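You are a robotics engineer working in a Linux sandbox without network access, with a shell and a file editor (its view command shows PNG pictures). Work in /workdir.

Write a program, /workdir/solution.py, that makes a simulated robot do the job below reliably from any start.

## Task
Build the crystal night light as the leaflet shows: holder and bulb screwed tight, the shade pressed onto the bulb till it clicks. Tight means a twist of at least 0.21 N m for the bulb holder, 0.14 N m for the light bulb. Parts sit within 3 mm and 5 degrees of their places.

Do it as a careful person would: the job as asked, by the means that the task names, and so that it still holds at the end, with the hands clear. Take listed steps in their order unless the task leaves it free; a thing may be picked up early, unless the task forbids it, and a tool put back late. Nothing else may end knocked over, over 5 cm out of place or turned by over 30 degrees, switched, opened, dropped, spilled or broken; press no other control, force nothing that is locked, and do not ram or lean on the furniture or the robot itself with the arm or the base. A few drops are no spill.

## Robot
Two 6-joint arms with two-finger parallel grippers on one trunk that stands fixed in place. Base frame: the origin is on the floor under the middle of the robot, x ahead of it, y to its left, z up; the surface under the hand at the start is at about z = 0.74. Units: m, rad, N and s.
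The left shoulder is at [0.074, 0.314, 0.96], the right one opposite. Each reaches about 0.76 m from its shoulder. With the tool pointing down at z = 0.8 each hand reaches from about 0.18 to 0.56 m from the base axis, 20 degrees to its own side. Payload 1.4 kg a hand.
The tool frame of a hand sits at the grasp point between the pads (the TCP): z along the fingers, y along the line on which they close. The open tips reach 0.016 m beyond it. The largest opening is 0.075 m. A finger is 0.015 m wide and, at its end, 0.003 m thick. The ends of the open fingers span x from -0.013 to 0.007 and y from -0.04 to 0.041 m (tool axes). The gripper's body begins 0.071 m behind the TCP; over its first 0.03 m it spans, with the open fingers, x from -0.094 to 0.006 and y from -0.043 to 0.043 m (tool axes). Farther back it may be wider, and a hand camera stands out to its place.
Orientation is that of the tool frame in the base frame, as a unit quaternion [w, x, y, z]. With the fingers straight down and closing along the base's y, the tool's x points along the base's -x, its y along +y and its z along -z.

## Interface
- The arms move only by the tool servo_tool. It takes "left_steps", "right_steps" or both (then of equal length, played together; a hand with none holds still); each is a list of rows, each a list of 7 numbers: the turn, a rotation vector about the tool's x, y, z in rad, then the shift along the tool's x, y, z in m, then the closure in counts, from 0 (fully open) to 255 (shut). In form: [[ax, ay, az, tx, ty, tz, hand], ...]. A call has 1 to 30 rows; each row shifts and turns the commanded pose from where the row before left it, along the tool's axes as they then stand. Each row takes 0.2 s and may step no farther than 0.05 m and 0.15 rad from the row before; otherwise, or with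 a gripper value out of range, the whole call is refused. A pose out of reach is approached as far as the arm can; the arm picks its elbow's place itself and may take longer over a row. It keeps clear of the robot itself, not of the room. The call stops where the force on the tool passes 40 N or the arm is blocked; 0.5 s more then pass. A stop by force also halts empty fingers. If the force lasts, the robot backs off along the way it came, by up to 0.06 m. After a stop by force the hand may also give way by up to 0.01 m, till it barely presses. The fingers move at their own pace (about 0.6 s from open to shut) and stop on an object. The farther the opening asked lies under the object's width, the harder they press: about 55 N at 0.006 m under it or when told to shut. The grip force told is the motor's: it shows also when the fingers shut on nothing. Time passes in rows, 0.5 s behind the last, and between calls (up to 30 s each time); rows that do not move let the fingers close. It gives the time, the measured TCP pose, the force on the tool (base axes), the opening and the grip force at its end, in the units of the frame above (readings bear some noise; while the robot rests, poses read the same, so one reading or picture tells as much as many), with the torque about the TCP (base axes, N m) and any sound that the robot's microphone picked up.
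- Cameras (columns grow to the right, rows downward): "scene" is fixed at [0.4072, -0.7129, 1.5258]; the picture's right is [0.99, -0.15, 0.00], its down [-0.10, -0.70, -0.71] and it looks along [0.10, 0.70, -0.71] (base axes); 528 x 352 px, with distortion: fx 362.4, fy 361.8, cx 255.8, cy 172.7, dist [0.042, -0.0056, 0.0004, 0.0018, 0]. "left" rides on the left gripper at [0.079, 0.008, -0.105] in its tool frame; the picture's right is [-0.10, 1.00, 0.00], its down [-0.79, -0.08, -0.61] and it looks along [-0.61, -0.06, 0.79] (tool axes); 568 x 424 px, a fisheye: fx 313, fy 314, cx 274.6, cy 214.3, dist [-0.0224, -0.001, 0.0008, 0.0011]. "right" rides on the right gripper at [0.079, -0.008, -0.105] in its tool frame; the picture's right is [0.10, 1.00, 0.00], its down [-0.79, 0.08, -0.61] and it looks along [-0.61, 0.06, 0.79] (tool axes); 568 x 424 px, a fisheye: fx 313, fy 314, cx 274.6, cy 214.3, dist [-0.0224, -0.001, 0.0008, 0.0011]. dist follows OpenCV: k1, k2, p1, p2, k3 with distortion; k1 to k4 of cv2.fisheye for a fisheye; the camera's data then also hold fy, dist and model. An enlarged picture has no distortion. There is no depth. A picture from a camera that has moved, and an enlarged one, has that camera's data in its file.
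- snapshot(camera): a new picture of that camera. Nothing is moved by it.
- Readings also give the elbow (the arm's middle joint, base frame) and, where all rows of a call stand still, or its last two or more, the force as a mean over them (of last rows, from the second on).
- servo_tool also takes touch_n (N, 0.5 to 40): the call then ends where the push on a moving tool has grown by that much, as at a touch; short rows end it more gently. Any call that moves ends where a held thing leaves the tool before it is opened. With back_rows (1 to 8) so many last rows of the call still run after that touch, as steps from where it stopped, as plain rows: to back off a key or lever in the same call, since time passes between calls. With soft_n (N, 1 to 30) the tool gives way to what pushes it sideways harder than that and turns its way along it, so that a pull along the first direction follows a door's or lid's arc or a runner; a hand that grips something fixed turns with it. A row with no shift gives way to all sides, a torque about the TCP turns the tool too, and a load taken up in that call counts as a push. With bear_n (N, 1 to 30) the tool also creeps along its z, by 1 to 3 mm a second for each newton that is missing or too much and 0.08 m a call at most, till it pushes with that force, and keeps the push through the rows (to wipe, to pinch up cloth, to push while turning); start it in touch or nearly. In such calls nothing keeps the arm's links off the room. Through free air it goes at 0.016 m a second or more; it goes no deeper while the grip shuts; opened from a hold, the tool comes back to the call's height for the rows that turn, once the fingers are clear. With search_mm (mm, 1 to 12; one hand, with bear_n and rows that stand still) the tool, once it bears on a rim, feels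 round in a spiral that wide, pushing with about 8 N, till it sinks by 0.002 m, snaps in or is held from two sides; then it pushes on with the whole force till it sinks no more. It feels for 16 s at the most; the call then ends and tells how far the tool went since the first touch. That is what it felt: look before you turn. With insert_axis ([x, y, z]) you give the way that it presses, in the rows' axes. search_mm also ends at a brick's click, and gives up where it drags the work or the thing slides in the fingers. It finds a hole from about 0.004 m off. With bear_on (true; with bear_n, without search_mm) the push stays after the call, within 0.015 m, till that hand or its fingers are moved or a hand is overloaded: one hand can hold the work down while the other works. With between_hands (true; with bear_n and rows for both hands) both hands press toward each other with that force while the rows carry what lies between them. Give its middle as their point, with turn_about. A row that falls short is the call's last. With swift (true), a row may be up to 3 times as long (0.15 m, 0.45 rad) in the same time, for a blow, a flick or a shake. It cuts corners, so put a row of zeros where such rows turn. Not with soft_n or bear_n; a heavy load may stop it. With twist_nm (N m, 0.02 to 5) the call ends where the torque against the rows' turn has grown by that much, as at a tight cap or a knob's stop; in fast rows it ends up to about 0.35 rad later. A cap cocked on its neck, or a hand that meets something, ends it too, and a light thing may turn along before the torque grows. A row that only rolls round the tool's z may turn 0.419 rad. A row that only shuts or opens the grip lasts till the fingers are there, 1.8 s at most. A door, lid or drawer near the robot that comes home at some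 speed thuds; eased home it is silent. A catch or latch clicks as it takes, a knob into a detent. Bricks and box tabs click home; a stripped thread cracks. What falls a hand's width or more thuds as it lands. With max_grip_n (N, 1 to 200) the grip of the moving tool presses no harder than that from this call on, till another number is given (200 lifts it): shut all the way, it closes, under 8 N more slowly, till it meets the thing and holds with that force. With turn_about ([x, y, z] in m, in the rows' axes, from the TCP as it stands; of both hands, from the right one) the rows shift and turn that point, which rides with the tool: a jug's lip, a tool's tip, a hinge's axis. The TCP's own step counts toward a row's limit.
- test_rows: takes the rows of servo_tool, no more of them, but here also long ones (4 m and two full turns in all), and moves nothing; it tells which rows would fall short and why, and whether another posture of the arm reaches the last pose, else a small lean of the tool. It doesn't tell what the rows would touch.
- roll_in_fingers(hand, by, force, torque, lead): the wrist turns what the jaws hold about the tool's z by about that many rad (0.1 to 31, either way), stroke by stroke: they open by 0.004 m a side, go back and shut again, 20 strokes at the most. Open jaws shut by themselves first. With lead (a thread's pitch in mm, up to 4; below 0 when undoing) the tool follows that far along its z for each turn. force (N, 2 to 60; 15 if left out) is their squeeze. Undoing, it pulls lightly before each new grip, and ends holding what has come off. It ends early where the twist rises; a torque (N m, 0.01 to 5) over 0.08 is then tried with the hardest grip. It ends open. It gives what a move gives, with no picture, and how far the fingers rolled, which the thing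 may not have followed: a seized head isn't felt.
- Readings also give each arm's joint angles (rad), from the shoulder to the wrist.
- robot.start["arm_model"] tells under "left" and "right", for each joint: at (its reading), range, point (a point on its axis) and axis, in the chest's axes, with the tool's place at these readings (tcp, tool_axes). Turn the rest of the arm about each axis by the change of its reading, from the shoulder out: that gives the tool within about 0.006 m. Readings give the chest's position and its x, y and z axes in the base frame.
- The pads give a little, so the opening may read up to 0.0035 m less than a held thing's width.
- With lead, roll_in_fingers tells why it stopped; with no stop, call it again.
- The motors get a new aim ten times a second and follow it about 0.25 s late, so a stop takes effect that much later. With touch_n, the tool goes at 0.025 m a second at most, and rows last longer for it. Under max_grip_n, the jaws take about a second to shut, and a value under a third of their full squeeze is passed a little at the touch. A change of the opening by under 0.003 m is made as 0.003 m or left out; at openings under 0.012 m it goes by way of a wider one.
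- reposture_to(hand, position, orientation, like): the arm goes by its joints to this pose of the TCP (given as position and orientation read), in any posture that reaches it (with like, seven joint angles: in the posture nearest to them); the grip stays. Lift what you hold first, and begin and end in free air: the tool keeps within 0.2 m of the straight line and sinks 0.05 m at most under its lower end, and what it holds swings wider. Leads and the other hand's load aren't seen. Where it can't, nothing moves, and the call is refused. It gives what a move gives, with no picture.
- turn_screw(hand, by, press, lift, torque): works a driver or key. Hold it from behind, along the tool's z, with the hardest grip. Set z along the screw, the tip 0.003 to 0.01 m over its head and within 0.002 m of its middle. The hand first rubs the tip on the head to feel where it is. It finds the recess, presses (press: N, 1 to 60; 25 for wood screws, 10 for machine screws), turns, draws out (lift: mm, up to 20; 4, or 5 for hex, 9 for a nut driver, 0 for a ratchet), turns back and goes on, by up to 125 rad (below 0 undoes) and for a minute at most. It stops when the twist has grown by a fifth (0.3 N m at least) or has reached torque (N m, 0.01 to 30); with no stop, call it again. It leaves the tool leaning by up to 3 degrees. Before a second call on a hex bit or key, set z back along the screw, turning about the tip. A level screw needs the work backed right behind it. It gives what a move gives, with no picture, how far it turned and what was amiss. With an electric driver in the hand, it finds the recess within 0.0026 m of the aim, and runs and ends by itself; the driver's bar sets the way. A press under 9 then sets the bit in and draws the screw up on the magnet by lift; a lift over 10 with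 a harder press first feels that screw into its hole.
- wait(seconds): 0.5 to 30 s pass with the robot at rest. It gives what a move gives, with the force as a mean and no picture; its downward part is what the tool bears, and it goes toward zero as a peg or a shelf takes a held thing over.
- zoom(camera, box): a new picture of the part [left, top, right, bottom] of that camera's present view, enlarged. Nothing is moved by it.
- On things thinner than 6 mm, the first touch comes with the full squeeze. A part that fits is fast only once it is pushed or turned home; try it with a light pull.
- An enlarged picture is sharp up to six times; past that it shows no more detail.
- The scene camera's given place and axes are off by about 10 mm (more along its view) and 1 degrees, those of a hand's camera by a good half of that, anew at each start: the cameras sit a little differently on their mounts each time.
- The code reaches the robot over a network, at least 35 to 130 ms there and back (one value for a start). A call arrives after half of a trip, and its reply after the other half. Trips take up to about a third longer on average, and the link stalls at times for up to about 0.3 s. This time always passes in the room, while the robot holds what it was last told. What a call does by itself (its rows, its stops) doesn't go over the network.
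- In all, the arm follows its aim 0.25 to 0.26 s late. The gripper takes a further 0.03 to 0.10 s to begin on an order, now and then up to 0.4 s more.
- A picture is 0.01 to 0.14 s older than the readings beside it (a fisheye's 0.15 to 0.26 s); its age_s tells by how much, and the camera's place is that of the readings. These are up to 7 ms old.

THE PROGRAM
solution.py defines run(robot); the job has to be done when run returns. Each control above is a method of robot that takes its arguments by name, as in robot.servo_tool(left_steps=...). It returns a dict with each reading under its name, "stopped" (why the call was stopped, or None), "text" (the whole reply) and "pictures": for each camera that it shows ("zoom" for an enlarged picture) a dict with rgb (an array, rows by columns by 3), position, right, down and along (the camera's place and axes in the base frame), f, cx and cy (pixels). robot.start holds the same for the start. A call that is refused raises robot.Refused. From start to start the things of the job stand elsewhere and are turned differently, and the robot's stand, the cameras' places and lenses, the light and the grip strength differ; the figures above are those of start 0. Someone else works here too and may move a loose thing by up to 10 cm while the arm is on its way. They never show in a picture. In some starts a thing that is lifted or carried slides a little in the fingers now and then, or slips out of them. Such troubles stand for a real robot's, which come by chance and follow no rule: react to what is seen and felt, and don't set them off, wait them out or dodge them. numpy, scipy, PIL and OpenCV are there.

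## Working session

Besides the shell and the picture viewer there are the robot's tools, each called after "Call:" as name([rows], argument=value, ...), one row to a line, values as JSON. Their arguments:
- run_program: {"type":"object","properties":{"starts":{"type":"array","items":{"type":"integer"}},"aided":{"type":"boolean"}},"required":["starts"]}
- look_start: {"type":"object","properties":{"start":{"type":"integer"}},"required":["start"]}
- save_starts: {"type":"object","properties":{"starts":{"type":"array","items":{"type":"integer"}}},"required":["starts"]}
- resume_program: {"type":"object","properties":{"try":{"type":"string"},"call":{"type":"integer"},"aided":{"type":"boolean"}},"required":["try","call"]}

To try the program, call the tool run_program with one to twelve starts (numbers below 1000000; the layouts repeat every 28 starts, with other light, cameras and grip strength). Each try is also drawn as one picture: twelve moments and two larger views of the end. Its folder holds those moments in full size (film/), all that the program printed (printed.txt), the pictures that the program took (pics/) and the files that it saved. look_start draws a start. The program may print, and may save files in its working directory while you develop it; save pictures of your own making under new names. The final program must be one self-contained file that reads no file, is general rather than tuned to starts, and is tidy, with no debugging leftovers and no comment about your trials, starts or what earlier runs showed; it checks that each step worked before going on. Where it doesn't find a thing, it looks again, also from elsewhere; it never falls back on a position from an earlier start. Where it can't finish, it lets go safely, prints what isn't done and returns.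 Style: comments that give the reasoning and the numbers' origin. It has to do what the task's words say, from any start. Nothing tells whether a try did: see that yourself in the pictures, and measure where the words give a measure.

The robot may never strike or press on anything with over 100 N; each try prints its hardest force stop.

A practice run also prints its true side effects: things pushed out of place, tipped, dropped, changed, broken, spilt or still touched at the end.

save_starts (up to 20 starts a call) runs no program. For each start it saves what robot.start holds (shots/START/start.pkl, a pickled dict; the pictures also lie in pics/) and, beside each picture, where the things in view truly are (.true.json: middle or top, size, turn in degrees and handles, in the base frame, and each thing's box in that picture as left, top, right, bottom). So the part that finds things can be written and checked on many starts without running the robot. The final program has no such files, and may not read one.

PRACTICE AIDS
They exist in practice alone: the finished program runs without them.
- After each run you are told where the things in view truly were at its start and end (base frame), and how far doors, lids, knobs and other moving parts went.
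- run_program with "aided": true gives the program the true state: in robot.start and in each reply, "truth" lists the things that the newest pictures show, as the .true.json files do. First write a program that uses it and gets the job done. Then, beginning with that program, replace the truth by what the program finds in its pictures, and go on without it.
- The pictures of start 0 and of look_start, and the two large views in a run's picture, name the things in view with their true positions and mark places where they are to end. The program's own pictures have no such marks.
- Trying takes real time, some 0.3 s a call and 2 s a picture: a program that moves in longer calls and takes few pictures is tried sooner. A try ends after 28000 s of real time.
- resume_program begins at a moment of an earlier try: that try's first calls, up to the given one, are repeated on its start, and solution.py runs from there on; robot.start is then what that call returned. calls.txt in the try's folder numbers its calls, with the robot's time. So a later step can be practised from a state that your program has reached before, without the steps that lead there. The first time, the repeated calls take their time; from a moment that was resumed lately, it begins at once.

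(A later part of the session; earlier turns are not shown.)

```bash
cd /workdir && cat src/i_build.py src/l_job.py
```

```text
# ----------------------------------------------------------------------------------------------
# Placing the foot and stacking the parts on its rod
# ----------------------------------------------------------------------------------------------
def pivot_needed(hold, depth):
    """How far the hand has to lean over so that a rod that deep through the part misses the gripper."""
    for by in np.arange(0, 60, 1) * DEG:
        rod = hold.centre + np.linspace(0, depth, 30)[:, None] * pivoted(hold, by).axis
        if np.min(np.linalg.norm(rod[:, None] - BODY[:, :3], axis=2) - BODY[:, 3]) > 0.015:
            return by
    return by


class Builder(Hands):
    def __init__(self, robot):
        super().__init__(robot)
        self.missed = []  # headings from which the next part has not gone on

    def leeway(self, spots):
        """The room that the foot would have at those places: to the boards and the table's edge, and to the parts."""
        edges = [b.outside(spots) for b in self.room.boards] + [spots[..., 0] - self.room.front]
        parts = [np.linalg.norm(flat(spots - t.centre), axis=-1) - (s.radius if s is SHADE else s.reach)
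                 for s, t in self.room.things.items() if s not in self.lamp]
        return np.min(edges, 0) - FOOT.radius, np.min(parts + [1 + 0 * edges[0]], 0) - FOOT.radius

    def site_cost(self, spots):
        """How badly a place suits the lamp, about 1 for each centimetre.

        From the arms' kinematics: the shade can be pressed with 25 N up to 0.42 m from a first joint,
        the right hand turns far enough up to 0.5 m, and the left gets over the rod up to 0.55 m.
        """
        left, right = self.left.span(spots), self.right.span(spots)
        edges, parts = self.leeway(spots)
        return (100 * (over_by(np.minimum(left, right), 0.42) + over_by(right, 0.5) + over_by(left, 0.55)
                       + over_by(0.34, np.minimum(left, right)) + over_by(0.3, spots[..., 0]) + over_by(0.015, edges))
                + 40 * (over_by(right, 0.42) + over_by(left, 0.5) + over_by(0.04, parts)) + 300 * over_by(0.0, edges))

    def plan_drag(self, site):
        """An arm, a hold on the rod and a heading with which the foot can be drawn to that site."""
        foot, plans = self.room.things[FOOT], []
        top = HEIGHTS[self.lamp[-1]] + self.lamp[-1].top if self.lamp[1:] else 0
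        stops = np.linspace(foot.centre, site, 6)
        # Held higher than 0.1 m, the foot would tip before it slides.
        for arm, height, lean, aside in product((self.right, self.left), (0.07, 0.085, 0.1), (64, 70), range(-60, 61, 15)):
            hold, yaw = hold_at(foot, lean * DEG, height, SEATS[0]), arm.heading(stops[3]) + aside * DEG
            p, rot = upright(hold, stops, yaw)
            ahead = unit(flat(rot[:, 2]))
            q = arm.cal.joints(np.r_[[p[0] - 0.05 * ahead + 0.02 * UP], p, [p[-1] - 0.04 * ahead]], rot)
            if height > top + 0.02 and joint_room(q).min() > 0.12:
                gap = arm.clearance(q, 0.05, self.lamp).min()
                if gap > 0.01:
                    cost = 30 * height + 150 * over_by(0.025, gap) + 3 * over_by(0.4, joint_room(q).min()) + abs(aside) / 100
                    plans.append((cost, arm, hold, yaw))
        return min(plans, key=lambda plan: plan[0])[1:] if plans else None

    def plan_site(self):
        """A better site that the foot can be drawn to in a straight line, and how; None if there is none."""
        here = self.room.things[FOOT].centre
        x, y = np.meshgrid(np.arange(0.26, 0.52, 0.01), np.arange(-0.24, 0.24, 0.01))
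        sites = np.c_[x.ravel(), y.ravel(), [here[2]] * x.size]
        edges, parts = self.leeway(np.linspace(here, sites, 16))
        clear = (edges.min(0) >= min(0.006, edges[0, 0] - 0.001)) & (parts.min(0) >= min(0.012, parts[0, 0] - 0.001))
        cost = np.where(clear, self.site_cost(sites) + 4 * np.linalg.norm(sites - here, axis=1), np.inf)
        for n in np.argsort(cost)[:40:3]:
            if cost[n] < self.site_cost(here) - 1.5:
                plan = self.plan_drag(sites[n])
                if plan:
                    return (sites[n],) + plan
        return None

    def view_lamp(self, arm):
        """Finds the foot anew from near."""
        foot = self.room.things[FOOT]
        if next(self.close_looks(arm, foot, FROM_ABOVE[3:]), None):
            self.measure(arm, foot, 0.02, 0.45)

    def place_foot(self):
        """Draws the foot by its rod to where both arms can work on the lamp, unless it stands there."""
        for _ in range(3):
            for shape in LOOKS:  # the hand sweeps low over the table, so nothing may lie there unknown
                if not self.knows(shape):
                    self.locate(shape)
            plan = self.plan_site()
            if not plan:
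                return
            site, arm, hold, yaw = plan
            foot, height = hold.thing, (SEATS[0] - hold.centre) @ hold.axis
            self.say("=== drag", arm.side, foot.centre * 1000, site * 1000, height, lean_of(hold.axis) / DEG, self.site_cost(foot.centre), self.site_cost(site))
            arm.other.park()
            self.view_lamp(arm)
            p, rot = upright(hold, foot.centre, yaw)
            back = -unit(flat(rot[:, 2]))
            arm.closure = closure_for(0.05)
            arm.travel(arm.reach(p + 0.05 * back + 0.02 * UP, rot), rest=2)
            view = self.close_up(arm, SHAFT, foot.centre + (height + 0.01) * UP, 0.015)
            fit = self.match(view, SHAFT, foot.centre + (height + 0.01) * UP, [UP], 0.012, 0.02)
            self.show(view, [fit], "shaft", (fit.centre - foot.centre) * 1000)
            if fit.score < 0.6:
                raise Lost(FOOT)
            arm.line(*upright(hold, foot.centre, yaw), 0.015)
            arm.grip(0, 40)
            self.say("  rod gripped", arm.opening)
            if abs(arm.opening - 0.009) > 0.0035:
                raise Lost(FOOT)
            # The soft arm trails by a centimetre or two under the foot's friction, so it aims that far ahead.
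            ahead = np.zeros(3)
            for stop in list(np.linspace(foot.centre, site, 2 + int(norm(site - foot.centre) / 0.04))[1:]) + [site]:
                arm.line(*upright(hold, stop + ahead, yaw), 0.01)
                p, rot = arm.pose()
                self.shift_lamp(p + rot @ SEATS[0])
                ahead += np.clip(0.8 * flat(stop - foot.centre), -0.015, 0.015)
                self.say("  dragged", (p + rot @ SEATS[0] - stop - height * UP) * 1000, ahead * 1000)
                self.truth(FOOT)
            arm.relax()
            arm.grip(0.05)
            arm.back_off(0.04 * back + 0.01 * UP)
            self.view_lamp(arm)
            self.truth(FOOT)

    def way_down(self, hold):
        """The cost of taking a part down the rod in that hold, the best heading for it, and how far
        over its seat it must be let go so that the hand stays clear of what lies around."""
        arm, shape, foot = self.left, hold.thing.shape, self.room.things[FOOT].centre
        if abs(lean_of(hold.axis) - np.mean(GRIPS[shape].leans)) > np.ptp(GRIPS[shape].leans) / 2 + 0.1:
            return np.inf, 0, 0
        late = pivoted(hold, pivot_needed(hold, ROD_TOP - HEIGHTS[shape]))
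        gaps, best = np.array([0.002, 0.012, 0.022, 0.035, 0.06]), (np.inf, 0, 0)
        for yaw in arm.heading(foot) + np.arange(-70, 71, 10) * DEG:
            top = arm.cal.joints(*upright(hold, foot + (ROD_TOP + 0.025 - shape.bottom) * UP, yaw))
            p, rot = upright(late, foot + HEIGHTS[shape] * UP, yaw)
            p = p + gaps[:, None] * UP
            q = arm.cal.joints(np.array([p, p - (shape.radius + 0.022) * unit(flat(rot[:, 2])) + 0.012 * UP]), rot)
            room = min(joint_room(top), joint_room(q).min())
            if room > 0.06:
                clear = arm.clearance(q, GRIPS[shape].opening, self.lamp + [shape], load=False).min(0)
                cost = np.where(clear > 0.005, 40 * gaps + 50 * over_by(0.02, clear), np.inf)
                cost += 4 * over_by(0.35, room) + 0.5 * abs(yaw - arm.heading(foot)) + abs(lean_of(hold.axis) - 42 * DEG)
                cost += sum(abs(yaw - failed) < 25 * DEG for failed in self.missed)  # from elsewhere the rod may show better
                best = min(best, (cost.min(), yaw, gaps[cost.argmin()]))
        return best

    def thread(self):
        """Slips the part in the left hand over the rod and guides it down to its seat."""
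        arm, hold = self.left, self.left.held
        shape = hold.thing.shape
        cost, yaw, gap = self.way_down(hold)
        self.say("way", cost, (yaw - arm.heading(self.room.things[FOOT].centre)) / DEG, gap)
        if not np.isfinite(cost):
            raise Trouble("the %s sits badly in the fingers" % shape.name)
        tip = np.r_[self.room.things[FOOT].centre[:2], self.rod_tip[2]]
        self.missed.append(yaw)

        def over(height):
            """The pose that holds the part's lower end at that height over the rod's tip."""
            return upright(hold, tip + (height - shape.bottom) * UP, yaw)

        arm.travel(arm.reach(*over(0.025)), rest=2)
        for height, doubt, level in ((0.012, 0.014, 0.0015), (0.009, 0.003, 0.0008)):
            self.check_hold(arm, min(doubt, 0.005))
            tip = self.find_rod(arm, tip, doubt)
            if doubt > 0.01:
                arm.line(*over(0.014), 0.012)
            arm.poise(*over(0), hold.end(), height, level)
            self.say("  step", height, (arm.pose()[0] + arm.pose()[1] @ hold.end() - tip) * 1000)
        miss = arm.sink(*over(-0.011), hold.end())
        self.say("  down", miss * 1000)
        self.truth(shape, FOOT)
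        # A part that has missed the tip slides off it, holds the hand back or gives way in the fingers.
        if norm(miss[:2]) > 0.005 or over_by(miss[2], 0) + self.check_hold(arm, 0.003) > 0.006:
            arm.back_off(0.035 * UP, 0.012)
            raise Trouble("the %s has not gone onto the rod" % shape.name)
        self.rod_tip, self.missed = tip, []
        seat = HEIGHTS[shape] + gap - ROD_TOP + shape.bottom
        try:
            by = pivot_needed(hold, ROD_TOP - HEIGHTS[shape])
            if by:
                # With a light grip the hand can lean over, while the rod keeps the part upright.
                height = max(seat, shape.bottom - 0.05)
                arm.line(*over(height), 0.008)
                arm.grip(0, 6)
                hold.axis = pivoted(hold, by).axis
                arm.line(*over(height), 0.02, hold.centre, swing_step=0.05)
                self.say("  pivot", by / DEG, (arm.pose()[0] - over(height)[0]) * 1000, arm.opening)
            arm.line(*over(seat), 0.012)
            self.say("  seat", (arm.pose()[0] - over(seat)[0]) * 1000, arm.opening)
        finally:
            arm.held = None
            hold.thing.centre, hold.thing.axis, hold.thing.score = tip + (HEIGHTS[shape] - ROD_TOP) * UP, UP, 0
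            arm.grip(GRIPS[shape].opening)
            arm.back_off(0.012 * UP - (shape.radius + 0.022) * unit(flat(arm.pose()[1][:, 2])))
        self.truth(shape, FOOT)
        if not self.seen_on_lamp(arm, shape):
            raise Lost(shape)

    def sight(self, arm, shape, place, doubt):
        """The fit of an upright part within doubt (m) of a place, or None if it doesn't show there."""
        if not arm.sees(place):
            return None
        view = self.close_up(arm, shape, place, doubt)
        fit = self.match(view, shape, place, [UP], doubt, 0.03)
        self.show(view, [fit], "on lamp", (fit.centre - place) * 1000, doubt)
        return fit if fit.score > 0.55 and fit.shown > 0.35 else None

    def sight_on_lamp(self, arm, shape, place):
        """The fit of a part at its place on the lamp, or None."""
        fit = self.sight(arm, shape, place, 0.018)
        # From one posture to another the calibration is mostly right within a centimetre in height and
        # a little more sideways.  The farther off a fit is, the better it has to be.
        if fit and abs(fit.centre[2] - place[2]) < 0.011:
            aside = norm(flat(fit.centre - place))
            if aside < 0.02 and fit.score > 0.55 + 20 * over_by(aside, 0.012):
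                return fit
        return self.sight_over_last(arm, shape, place)

    def sight_over_last(self, arm, shape, place):
        """The same, measured from the part under it, which an error of the calibration misplaces just as far."""
        below = np.r_[place[:2], TABLE + HEIGHTS[self.lamp[-1]]]
        base = self.sight(arm, self.lamp[-1], below, 0.025)
        fit = base and self.sight(arm, shape, place + base.centre - below, 0.005)
        return fit if fit and norm(fit.centre - base.centre - (place - below)) < 0.006 else None

    def seen_on_lamp(self, arm, shape, raised=0.0):
        """Tells whether a part that was last at the lamp sits on it, about raised (m) over its final
        height.  If so, it counts as part of the lamp from now on."""
        foot, thing = self.room.things[FOOT].centre, self.room.things.get(shape)
        if not thing or norm(flat(thing.centre - foot)) > 0.03:
            return False
        place = np.r_[foot[:2], TABLE + HEIGHTS[shape] + raised]
        looks = self.close_looks(arm, Thing(shape, place, UP), FROM_THE_SIDE + FROM_ABOVE[3:7])
        for _ in chain([None], looks):
            fit = self.sight_on_lamp(arm, shape, place)
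            if fit:
                self.room.things[shape] = Thing(shape, fit.centre, UP)
                self.lamp.append(shape)
                self.shift_lamp(fit.centre)
                return True
        return False

    def stack(self, shape):
        """Puts the next part on the rod."""
        if not self.knows(FOOT):
            self.locate(FOOT)
        if self.knows(shape) or not self.seen_on_lamp(self.left, shape):
            if not self.left.held:
                self.place_foot()
            self.fetch(self.left, shape, lambda hold: self.way_down(hold)[0])
            self.right.park()
            self.thread()


# ----------------------------------------------------------------------------------------------
# The whole job
# ----------------------------------------------------------------------------------------------
class Job(Shader):
    def recover(self, trouble):
        """After a step has gone wrong: a lost thing's place is given up, and the hands back off, empty ones opened."""
        if isinstance(trouble, Lost) and trouble.shape in self.room.things:
            self.room.things[trouble.shape].score = 0
        self.release_lamp()
        for arm in (self.left, self.right):
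            if arm.clearance(arm.q) < 0.015 or arm.held_up():
                arm.relax()
                if not arm.held:
                    arm.grip(min(WIDEST, arm.opening + 0.02))
                arm.back_off(0.04 * UP if arm.held else 0.01 * UP - 0.025 * arm.pose()[1][:, 2], 0.012)

    def attempt(self, step, *arguments):
        """Runs a step till it has worked; gives None, or what went wrong in the end."""
        trouble = None
        for n in range(7):
            try:
                if trouble:
                    last, trouble = trouble, None
                    self.recover(last)
                    if n == 4 or n % 2 == 0 and not isinstance(last, Lost):  # it may be the hold that is at fault
                        self.empty_hands()
                step(*arguments)
                return None
            except Exception as error:  # a refused call or a fit that breaks down is a failed attempt, too
                self.say("TROUBLE", error, *([] if isinstance(error, Trouble) else ["UNEXPECTED", traceback.format_exc()[-1500:]]))
                trouble = error
        return trouble

    def empty_hands(self):
        for arm in (self.left, self.right):
            if arm.held:
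                self.set_aside(arm)

    def clear_hands(self):
        self.recover(None)
        self.empty_hands()
        for arm in (self.left, self.right):
            arm.park()

    def build(self):
        steps = [("find the parts", self.map_table)]
        steps += [("put the %s on the rod" % shape.name, self.stack, shape) for shape in STACK]
        steps += [("screw the %s tight" % shape.name, self.screw_in, shape) for shape in THREADS]
        steps += [("press the shade on", self.fit_shade)]
        for n, (_, *step) in enumerate(steps):
            self.checkpoint(n)
            trouble = self.attempt(*step)
            if trouble:
                print("Stopped, because %s. Not done: %s." % (trouble, "; ".join(name for name, *_ in steps[n:])))
                break
        trouble = self.attempt(self.clear_hands)
        if trouble:
            print("The hands are not clear, because %s." % trouble)
```

```bash
cd /workdir && sed -n 215,409p src/ga_map.py; cat src/e_room.py
```

```text
                if norm(place - view.eye) < 0.55 and self.in_the_open(place + 0.015 * UP, view.eye, taken):
                    (near if known and norm(flat(known.centre - place)) < doubt + shape.radius / 2 else others).append(place)
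            fits = [self.match(view, shape, place, [known.axis], wide) for place in near]
            best = max((f for f in fits if f.score > 0.5 and f.shown > shown), key=lambda f: f.score, default=None)
            if best:
                arm.cal.note(view, best, known.mark)
                sight = best.centre - view.eye
                known.centre = view.eye + sight * (known.centre[2] - view.eye[2]) / sight[2]
            fits = [self.identify(view, shape, place, wide, 30) for place in others[:5] if not best or known.score < 0.68]
            for rough in sorted((f for f in fits if f.score > 0.42 and f.shown > shown), key=lambda f: -f.score)[:2]:
                # Likenesses fit with up to 0.57, the parts themselves with 0.6 to 0.9.  One elsewhere has to
                # fit better than the first, unless that is gone and may have been moved there.
                moved = known and not best and norm(known.centre - rough.centre) < 0.13
                least = 0.6 if moved else known.score + 0.03 if known else 0.48 if shape is FOOT else 0.56
                fit = self.confirm(arm, rough, least, doubt)
                if fit:
                    known, best = self.room.things[shape], fit
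            view.screens = []
            if best:
                taken.append(Thing(shape, best.centre, best.axis))
        self.show(view, [Fit(t.shape, t.centre, t.axis) for t in taken], "scan", quiet=True)
        return view

    def comb(self, arm, shape, point):
        """Looks for a part's outline all round a point, since its colour doesn't stand out on or against another."""
        others = [t for s, t in self.placed().items() if not (s in self.lamp and shape is FOOT)]
        for x, y in sorted(product((-1, 0, 1), repeat=2), key=np.linalg.norm):
            place = np.r_[point[:2] + 0.08 * np.array([x, y]), TABLE + LOOKS[shape].height]
            if arm.sees(place, 0.45) and not self.knows(shape):
                view = arm.zoom(place, shape.size + 0.045)
                view.screens = [t for t in others if norm(flat(t.centre - place)) < 0.2]
                rough = self.identify(view, shape, place, 0.045, 25)
                self.show(view, [rough], "comb", rough.centre * 1000)
                if rough.score > 0.5 and rough.shown > 0.5 and self.in_the_open(rough.centre + 0.003 * UP, view.eye, others):
                    self.confirm(arm, rough, 0.6, 0.03)

    def visit(self, arm, p, rot):
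        """Takes the hand to a pose to look from, if it can go there with room to spare."""
        q = arm.cal.joints(p, rot)
        if joint_room(q) < 0.04 or arm.clearance(q) < 0.025:
            return False
        try:
            arm.travel(q, rest=2)
        except NoWay:
            return False
        return True

    def lookouts(self, arm, places, point=None):
        """Takes the hand to each of those lookouts in turn; given a point, to those that face it first."""
        mirror = MIRROR[arm.side]
        poses = [(np.array(place[:3]) * mirror, attitude(place[3] * DEG * mirror[1], place[4] * DEG)) for place in places]
        if point is not None:
            poses.sort(key=lambda pose: angle(pose[1].T @ (point - pose[0]) - arm.cal.eye, CLEAR_SIGHT))
        return (pose for pose in poses if self.visit(arm, *pose))

    def close_looks(self, arm, thing, ways):
        """Takes the camera near to a thing, in each of those ways in turn."""
        for lean, aside in ways:
            rot = attitude(arm.heading(thing.centre) + aside * DEG, lean * DEG)
            if self.visit(arm, thing.centre - rot @ (arm.cal.eye + (0.16 + 2 * thing.shape.size) * CLEAR_SIGHT), rot):
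                yield lean, aside

    def calibrate(self, arm):
        places = arm.cal.solve()
        for thing in self.room.things.values():
            thing.centre = places.get(thing.mark, thing.centre)

    def survey(self, arm):
        """Calibrates the arm and maps its half of the table."""
        views = []
        for _ in self.lookouts(arm, LOOKOUTS):
            if not arm.cal.tips:
                arm.grip(WIDEST)
                self.find_fingertips(arm)
                arm.grip(0)  # shut fingers hide less
                self.calibrate(arm)
            # Errors of 6 degrees misplace a thing by 5 cm at first.
            views.append(self.scan(arm, [s for s in LOOKS if s in OWN[arm.side]], 0.05 if len(views) < 3 else 0.025))
            self.calibrate(arm)
        if not arm.cal.tips or len(arm.cal.sightings) < 6:
            raise Trouble("the %s camera has seen too little to guide its hand" % arm.side)
        for view in views:
            (view.eye, view.axes), view.tool = arm.cal.camera(view.q), arm.cal.tool(view.q)
        top = merged([top_view(view, TABLE + BOARD / 2) for view in views])
        self.room.add_board(find_board(top, arm.side), STUDS[arm.side])
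        self.room.front = max(self.room.front, front_edge(top))
        for shape in self.room.things.keys() & OWN[arm.side]:
            thing = self.room.things[shape]
            thing.mark.height, thing.mark.doubt = self.room.rest_height(thing)
        self.calibrate(arm)
        self.views[arm.side] = views

    def map_table(self):
        """Surveys both halves of the table, and notes what the hands must keep off."""
        for arm in (self.right, self.left):
            if arm.side not in self.views:
                if self.views:
                    arm.other.park()
                self.survey(arm)
        leaflet = find_leaflet(self.views["right"] + self.views["left"])
        self.say("leaflet", leaflet.centre * 1000, np.arctan2(*leaflet.axes[1::-1, 0]) / DEG)
        # The table stands against a wall on the left, which leaves room for the board and the parts round it.
        wall = max(0.58, self.room.boards[1].centre[1] + 0.27)
        self.room.walls += [leaflet, Box([0.4, wall + 0.1, 1], [1, 0.1, 1])]
        for thing in self.room.things.values():
            if leaflet.distance(thing.centre) < -0.005:  # one of its drawings
                thing.score = 0

    def owner(self, shape):
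        return self.left if shape in OWN["left"] else self.right

    def neighbours(self, point):
        """The parts that lie loose round a point, the large ones first."""
        held = [arm.held.thing.shape for arm in (self.left, self.right) if arm.held]
        return [s for s in LOOKS if self.knows(s) and s not in held and (s not in self.lamp or not self.lamp[1:])
                and norm(flat(self.room.things[s].centre - point)) < 0.25]

    def locate(self, shape):
        """Searches the table for a thing whose place isn't known, beginning where it was last."""
        owner, last = self.owner(shape), self.room.things.get(shape)
        point = last and np.r_[last.centre[:2], TABLE]
        self.say("LOCATE", shape.name)
        for arm in (owner, owner.other):
            arm.other.park()
            arm.closure = 255
            for n, _ in enumerate(self.lookouts(arm, LOOKOUTS + OUTPOSTS, point)):
                # A part that has fallen may have pushed others aside.
                self.scan(arm, (self.neighbours(point) if last and shape is not FOOT else []) + [shape], 0.025)
                if last and n in (1, 2, 3):
                    self.comb(arm, shape, point)
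                if self.knows(shape):
                    self.truth(shape)
                    return
        raise Trouble("the %s can't be found" % shape.name)

    def look_round(self, arm, centre):
        """Checks from above that the loose things round a point have stayed put."""
        arm.other.park()
        arm.closure = 255
        if next(self.lookouts(arm, LOOKOUTS, centre), None):
            self.scan(arm, self.neighbours(centre), 0.025)

    def sightings(self, arm, thing):
        """Looks at a part from near, from up to seven sides; gives each picture with the part's fit in it."""
        seen = 0
        for _ in self.close_looks(arm, thing, FROM_ABOVE):
            view = self.close_up(arm, thing.shape, thing.centre, 0.016)
            fit = self.study(view, thing.shape, thing.centre, 0.016, 5)
            self.show(view, [fit], "inspect", (fit.centre - thing.centre) * 1000, angle(fit.axis, UP) / DEG, angle(fit.axis, thing.axis) / DEG)
            if fit.score > 0.5:
                thing.centre, seen = fit.centre, seen + 1
                yield view, fit
            if not seen:
                raise Lost(thing.shape)
            if seen == 7:
                return

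    def inspect_ball(self, arm, ball):
        """Looks at a ball till one direction for its bore beats all that are 20 degrees or more from it."""
        axes, total = np.array(tilted(np.arange(0, 91, 2), 2)), 0
        for view, fit in self.sightings(arm, ball):
            total = total + bore_scores(view, fit, axes)
            ball.axis = axes[total.argmax()]
            self.say("  margin", total.max() - total[np.abs(axes @ ball.axis) < np.cos(20 * DEG)].max(), angle(ball.axis, UP) / DEG)
            if total.max() - total[np.abs(axes @ ball.axis) < np.cos(20 * DEG)].max() > 0.15:
                break
        if angle(ball.axis, UP) < 9 * DEG:  # so near to upright it would sink onto its flat
            ball.axis = UP

    def inspect(self, arm, thing):
        """Looks at a part till it is plain which way its axis points, and which end is which."""
        shape, looks = thing.shape, []

        def margin(axis):
            """By how much the fits with that axis beat the others, over all looks."""
            total = 0
            for fits in looks:
                along = np.array([f.axis @ axis for f in fits])
                same = (np.abs(along) if GRIPS[shape].either_end else along) > np.cos(20 * DEG)
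                scores = np.array([f.score for f in fits])
                total += max(scores[same], default=scores.min()) - max(scores[~same], default=0.45)
            return total

        for view, fit in self.sightings(arm, thing):
            looks.append([fit, self.match(view, shape, fit.centre, [-fit.axis], 0.004)])
            thing.axis = max(chain(*looks), key=lambda f: margin(f.axis) + 0.01 * f.score).axis
            self.say("  margin", margin(thing.axis), [round(f.score, 2) for f in looks[-1]], angle(thing.axis, UP) / DEG)
            if margin(thing.axis) > 0.08 and (thing.axis[2] > -0.5 or len(looks) > 2):  # upside down is unlikely
                break
        if GRIPS[shape].either_end and thing.axis[2] < 0:
            thing.axis = -thing.axis
        if angle(thing.axis, UP) < 4 * DEG:  # as near as it can be told, it stands flat
            thing.axis = UP


# ----------------------------------------------------------------------------------------------
# The room: what stands where, and how near the hand comes to it
# ----------------------------------------------------------------------------------------------
TABLE = 0.74
BOARD = 0.008  # thickness of the two parts boards

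# Each shape as rounded drums (radius, bottom, top, rounding; mm), for keeping clear of it.
SOLIDS = {
    COLLAR: [(17, -6, 6, 1)], LARGE_BALL: [(23, -23, 23, 23)], BEAD: [(12, -6, 6, 1)],
    SMALL_BALL: [(18.5, -18.5, 18.5, 18.5)], DISH: [(34, -11, -5, 1), (11, -11, 11, 0)],
    SLEEVE: [(11, -19, 19, 0)], HOLDER: [(15, -19, 19, 0)], BULB: [(21, -7, 35, 21), (8, -35, 0, 2)],
    FOOT: [(52, 0, 18, 2), (25, 0, 27, 5), (5, 0, 196, 0)],
    SHADE: [(62, -47, -10, 0), (52, -10, 30, 0), (7.3, 0, 47, 1)],
}


class Thing:
    """A part in its place; score tells how well it was recognised there, and is 0 once it is lost."""

    def __init__(self, shape, centre, axis, score=1.0):
        self.shape, self.centre, self.axis = shape, np.array(centre, float), np.array(axis, float)
        self.score, self.mark = score, None

    def distance(self, points):
        rel = points - self.centre
        z = rel @ self.axis
        r = np.sqrt(np.maximum(np.sum(rel * rel, -1) - z * z, 0))
        best = np.inf
        for radius, lo, hi, soft in np.array(SOLIDS[self.shape]) * 1e-3:
            a, b = r - radius + soft, np.abs(z - (lo + hi) / 2) - (hi - lo) / 2 + soft
            best = np.minimum(best, np.hypot(np.maximum(a, 0), np.maximum(b, 0)) + np.minimum(np.maximum(a, b), 0) - soft)
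        return best

    def hull(self):
        """Points on its surface, but for those on anything as thin as the rod."""
        out = leaning(np.full(16, np.pi / 2), np.arange(16) * np.pi / 8)[:2].T @ np.array(across(self.axis))
        r, z = (a[self.shape.r > 0.006, None, None] for a in (self.shape.r, self.shape.z))
        return (self.centre + r * out + z * self.axis).reshape(-1, 3)


class Box:
    def __init__(self, centre, half, axes=np.eye(3)):
        self.centre, self.half, self.axes = np.array(centre, float), np.array(half, float), axes

    def distance(self, points):
        d = np.abs((points - self.centre) @ self.axes) - self.half
        return np.linalg.norm(np.maximum(d, 0), axis=-1) + np.minimum(d.max(-1), 0)

    def outside(self, points):
        """Distance from its outline, seen from above; negative over it."""
        d = (np.abs((points - self.centre) @ self.axes) - self.half)[..., :2]
        return np.linalg.norm(np.maximum(d, 0), axis=-1) + np.minimum(d.max(-1), 0)


class Room:
    def __init__(self):
        self.things, self.boards, self.studs, self.front = {}, [], [], 0.0
        # The robot's own beam, trunk and shoulders, as far out as test_rows keeps the hand from them.
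        self.walls = [Box([0, 0, 0.822], [0.171, 0.435, 0.027]), Box([0, 0, 0.7], [0.045, 0.18, 0.37]),
                      Box([0.02, 0.3, 0.93], [0.085, 0.08, 0.045]), Box([0.02, -0.3, 0.93], [0.085, 0.08, 0.045])]

    def add_board(self, board, studs):
        self.boards.append(board)
        for x, y, width, height in np.array(studs) * 1e-3:
            centre = board.centre + board.axes @ [x, y, (BOARD + height) / 2]
            self.studs.append(Box(centre, [width / 2, width / 2, height / 2], board.axes))

    def level(self, point):
        """Height of the surface under a point."""
        return TABLE + BOARD * any(b.outside(point) < 0 for b in self.boards)

    def rest_height(self, thing):
        """The height that a resting thing's middle must have, and how sure that is."""
        shape = thing.shape
        if shape is FOOT:
            return TABLE, 0.0005
        out = min([b.outside(thing.centre) for b in self.boards], default=1)
        if shape.radius < abs(out) and out < 0.1:
            return self.level(thing.centre) + shape.depth(thing.axis) - 0.0005, 0.0012
        return TABLE + BOARD / 2 + shape.depth(thing.axis), 0.005

    def floor_distance_at(self, thing, points):
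        """Distance to the table and the boards for a hand that is guided by its view of a resting thing.

        The calibration leaves heights off by up to 8 mm, so the floor is taken to be where the thing
        touches it, and nowhere lower.
        """
        hull = thing.hull()
        levels = TABLE + BOARD * np.any([b.outside(hull) < -0.002 for b in self.boards], 0)
        hover = np.clip(np.min(hull[:, 2] - levels), -0.01, 0.01)
        return np.minimum(self.floor_distance(points - hover * UP), points[..., 2] - hull[:, 2].min())

    def floor_distance(self, points):
        return np.min([points[..., 2] - TABLE] + [b.distance(points) for b in self.boards], 0)

    def distance(self, points, skip=()):
        """Distance to all that stands on the table and the boards."""
        others = [t for s, t in self.things.items() if s not in skip] + self.studs + self.walls
        return np.min([np.ones(points.shape[:-1])] + [t.distance(points) for t in others], 0)


# The hand as spheres (x, y, z, radius; mm, tool axes).  A finger's y counts from its pad.
FINGER = np.array([(4.5, 1.5, 14.5, 1.5), (-4.5, 1.5, 14.5, 1.5), (4.5, 2, 6, 2.5), (-11, 2, 6, 2.5), (4, 3, -5, 3.5),
                   (-8, 3, -5, 3.5), (-20, 3, -5, 3.5), (2, 5, -20, 6), (-15, 5, -20, 6), (-32, 5, -20, 6),
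                   (0, 10, -38, 10), (-28, 10, -38, 10), (-55, 10, -38, 10), (-3, 11, -56, 13),
                   (-42, 11, -56, 13), (-78, 11, -58, 13)]) * 1e-3
BODY = np.array([(x, y, -81, 16) for x in (-79, -56, -33, -9) for y in (-30, -10, 10, 30)]
                + [(-44, 0, -118, 40), (-44, 0, -160, 40), (20, 0, -118, 10), (45, 0, -118, 10),
                   (68, 0, -115, 12), (84, 0, -111, 19)]) * 1e-3
TIPS = np.tile(np.arange(len(FINGER)) < 7, 2)  # the spheres that come near the surface in a grasp


def hand_spheres(opening):
    fingers = np.r_[FINGER, FINGER]
    fingers[:, 1] = (fingers[:, 1] + opening / 2) * np.repeat([1, -1], len(FINGER))
    return np.r_[fingers, BODY]
```

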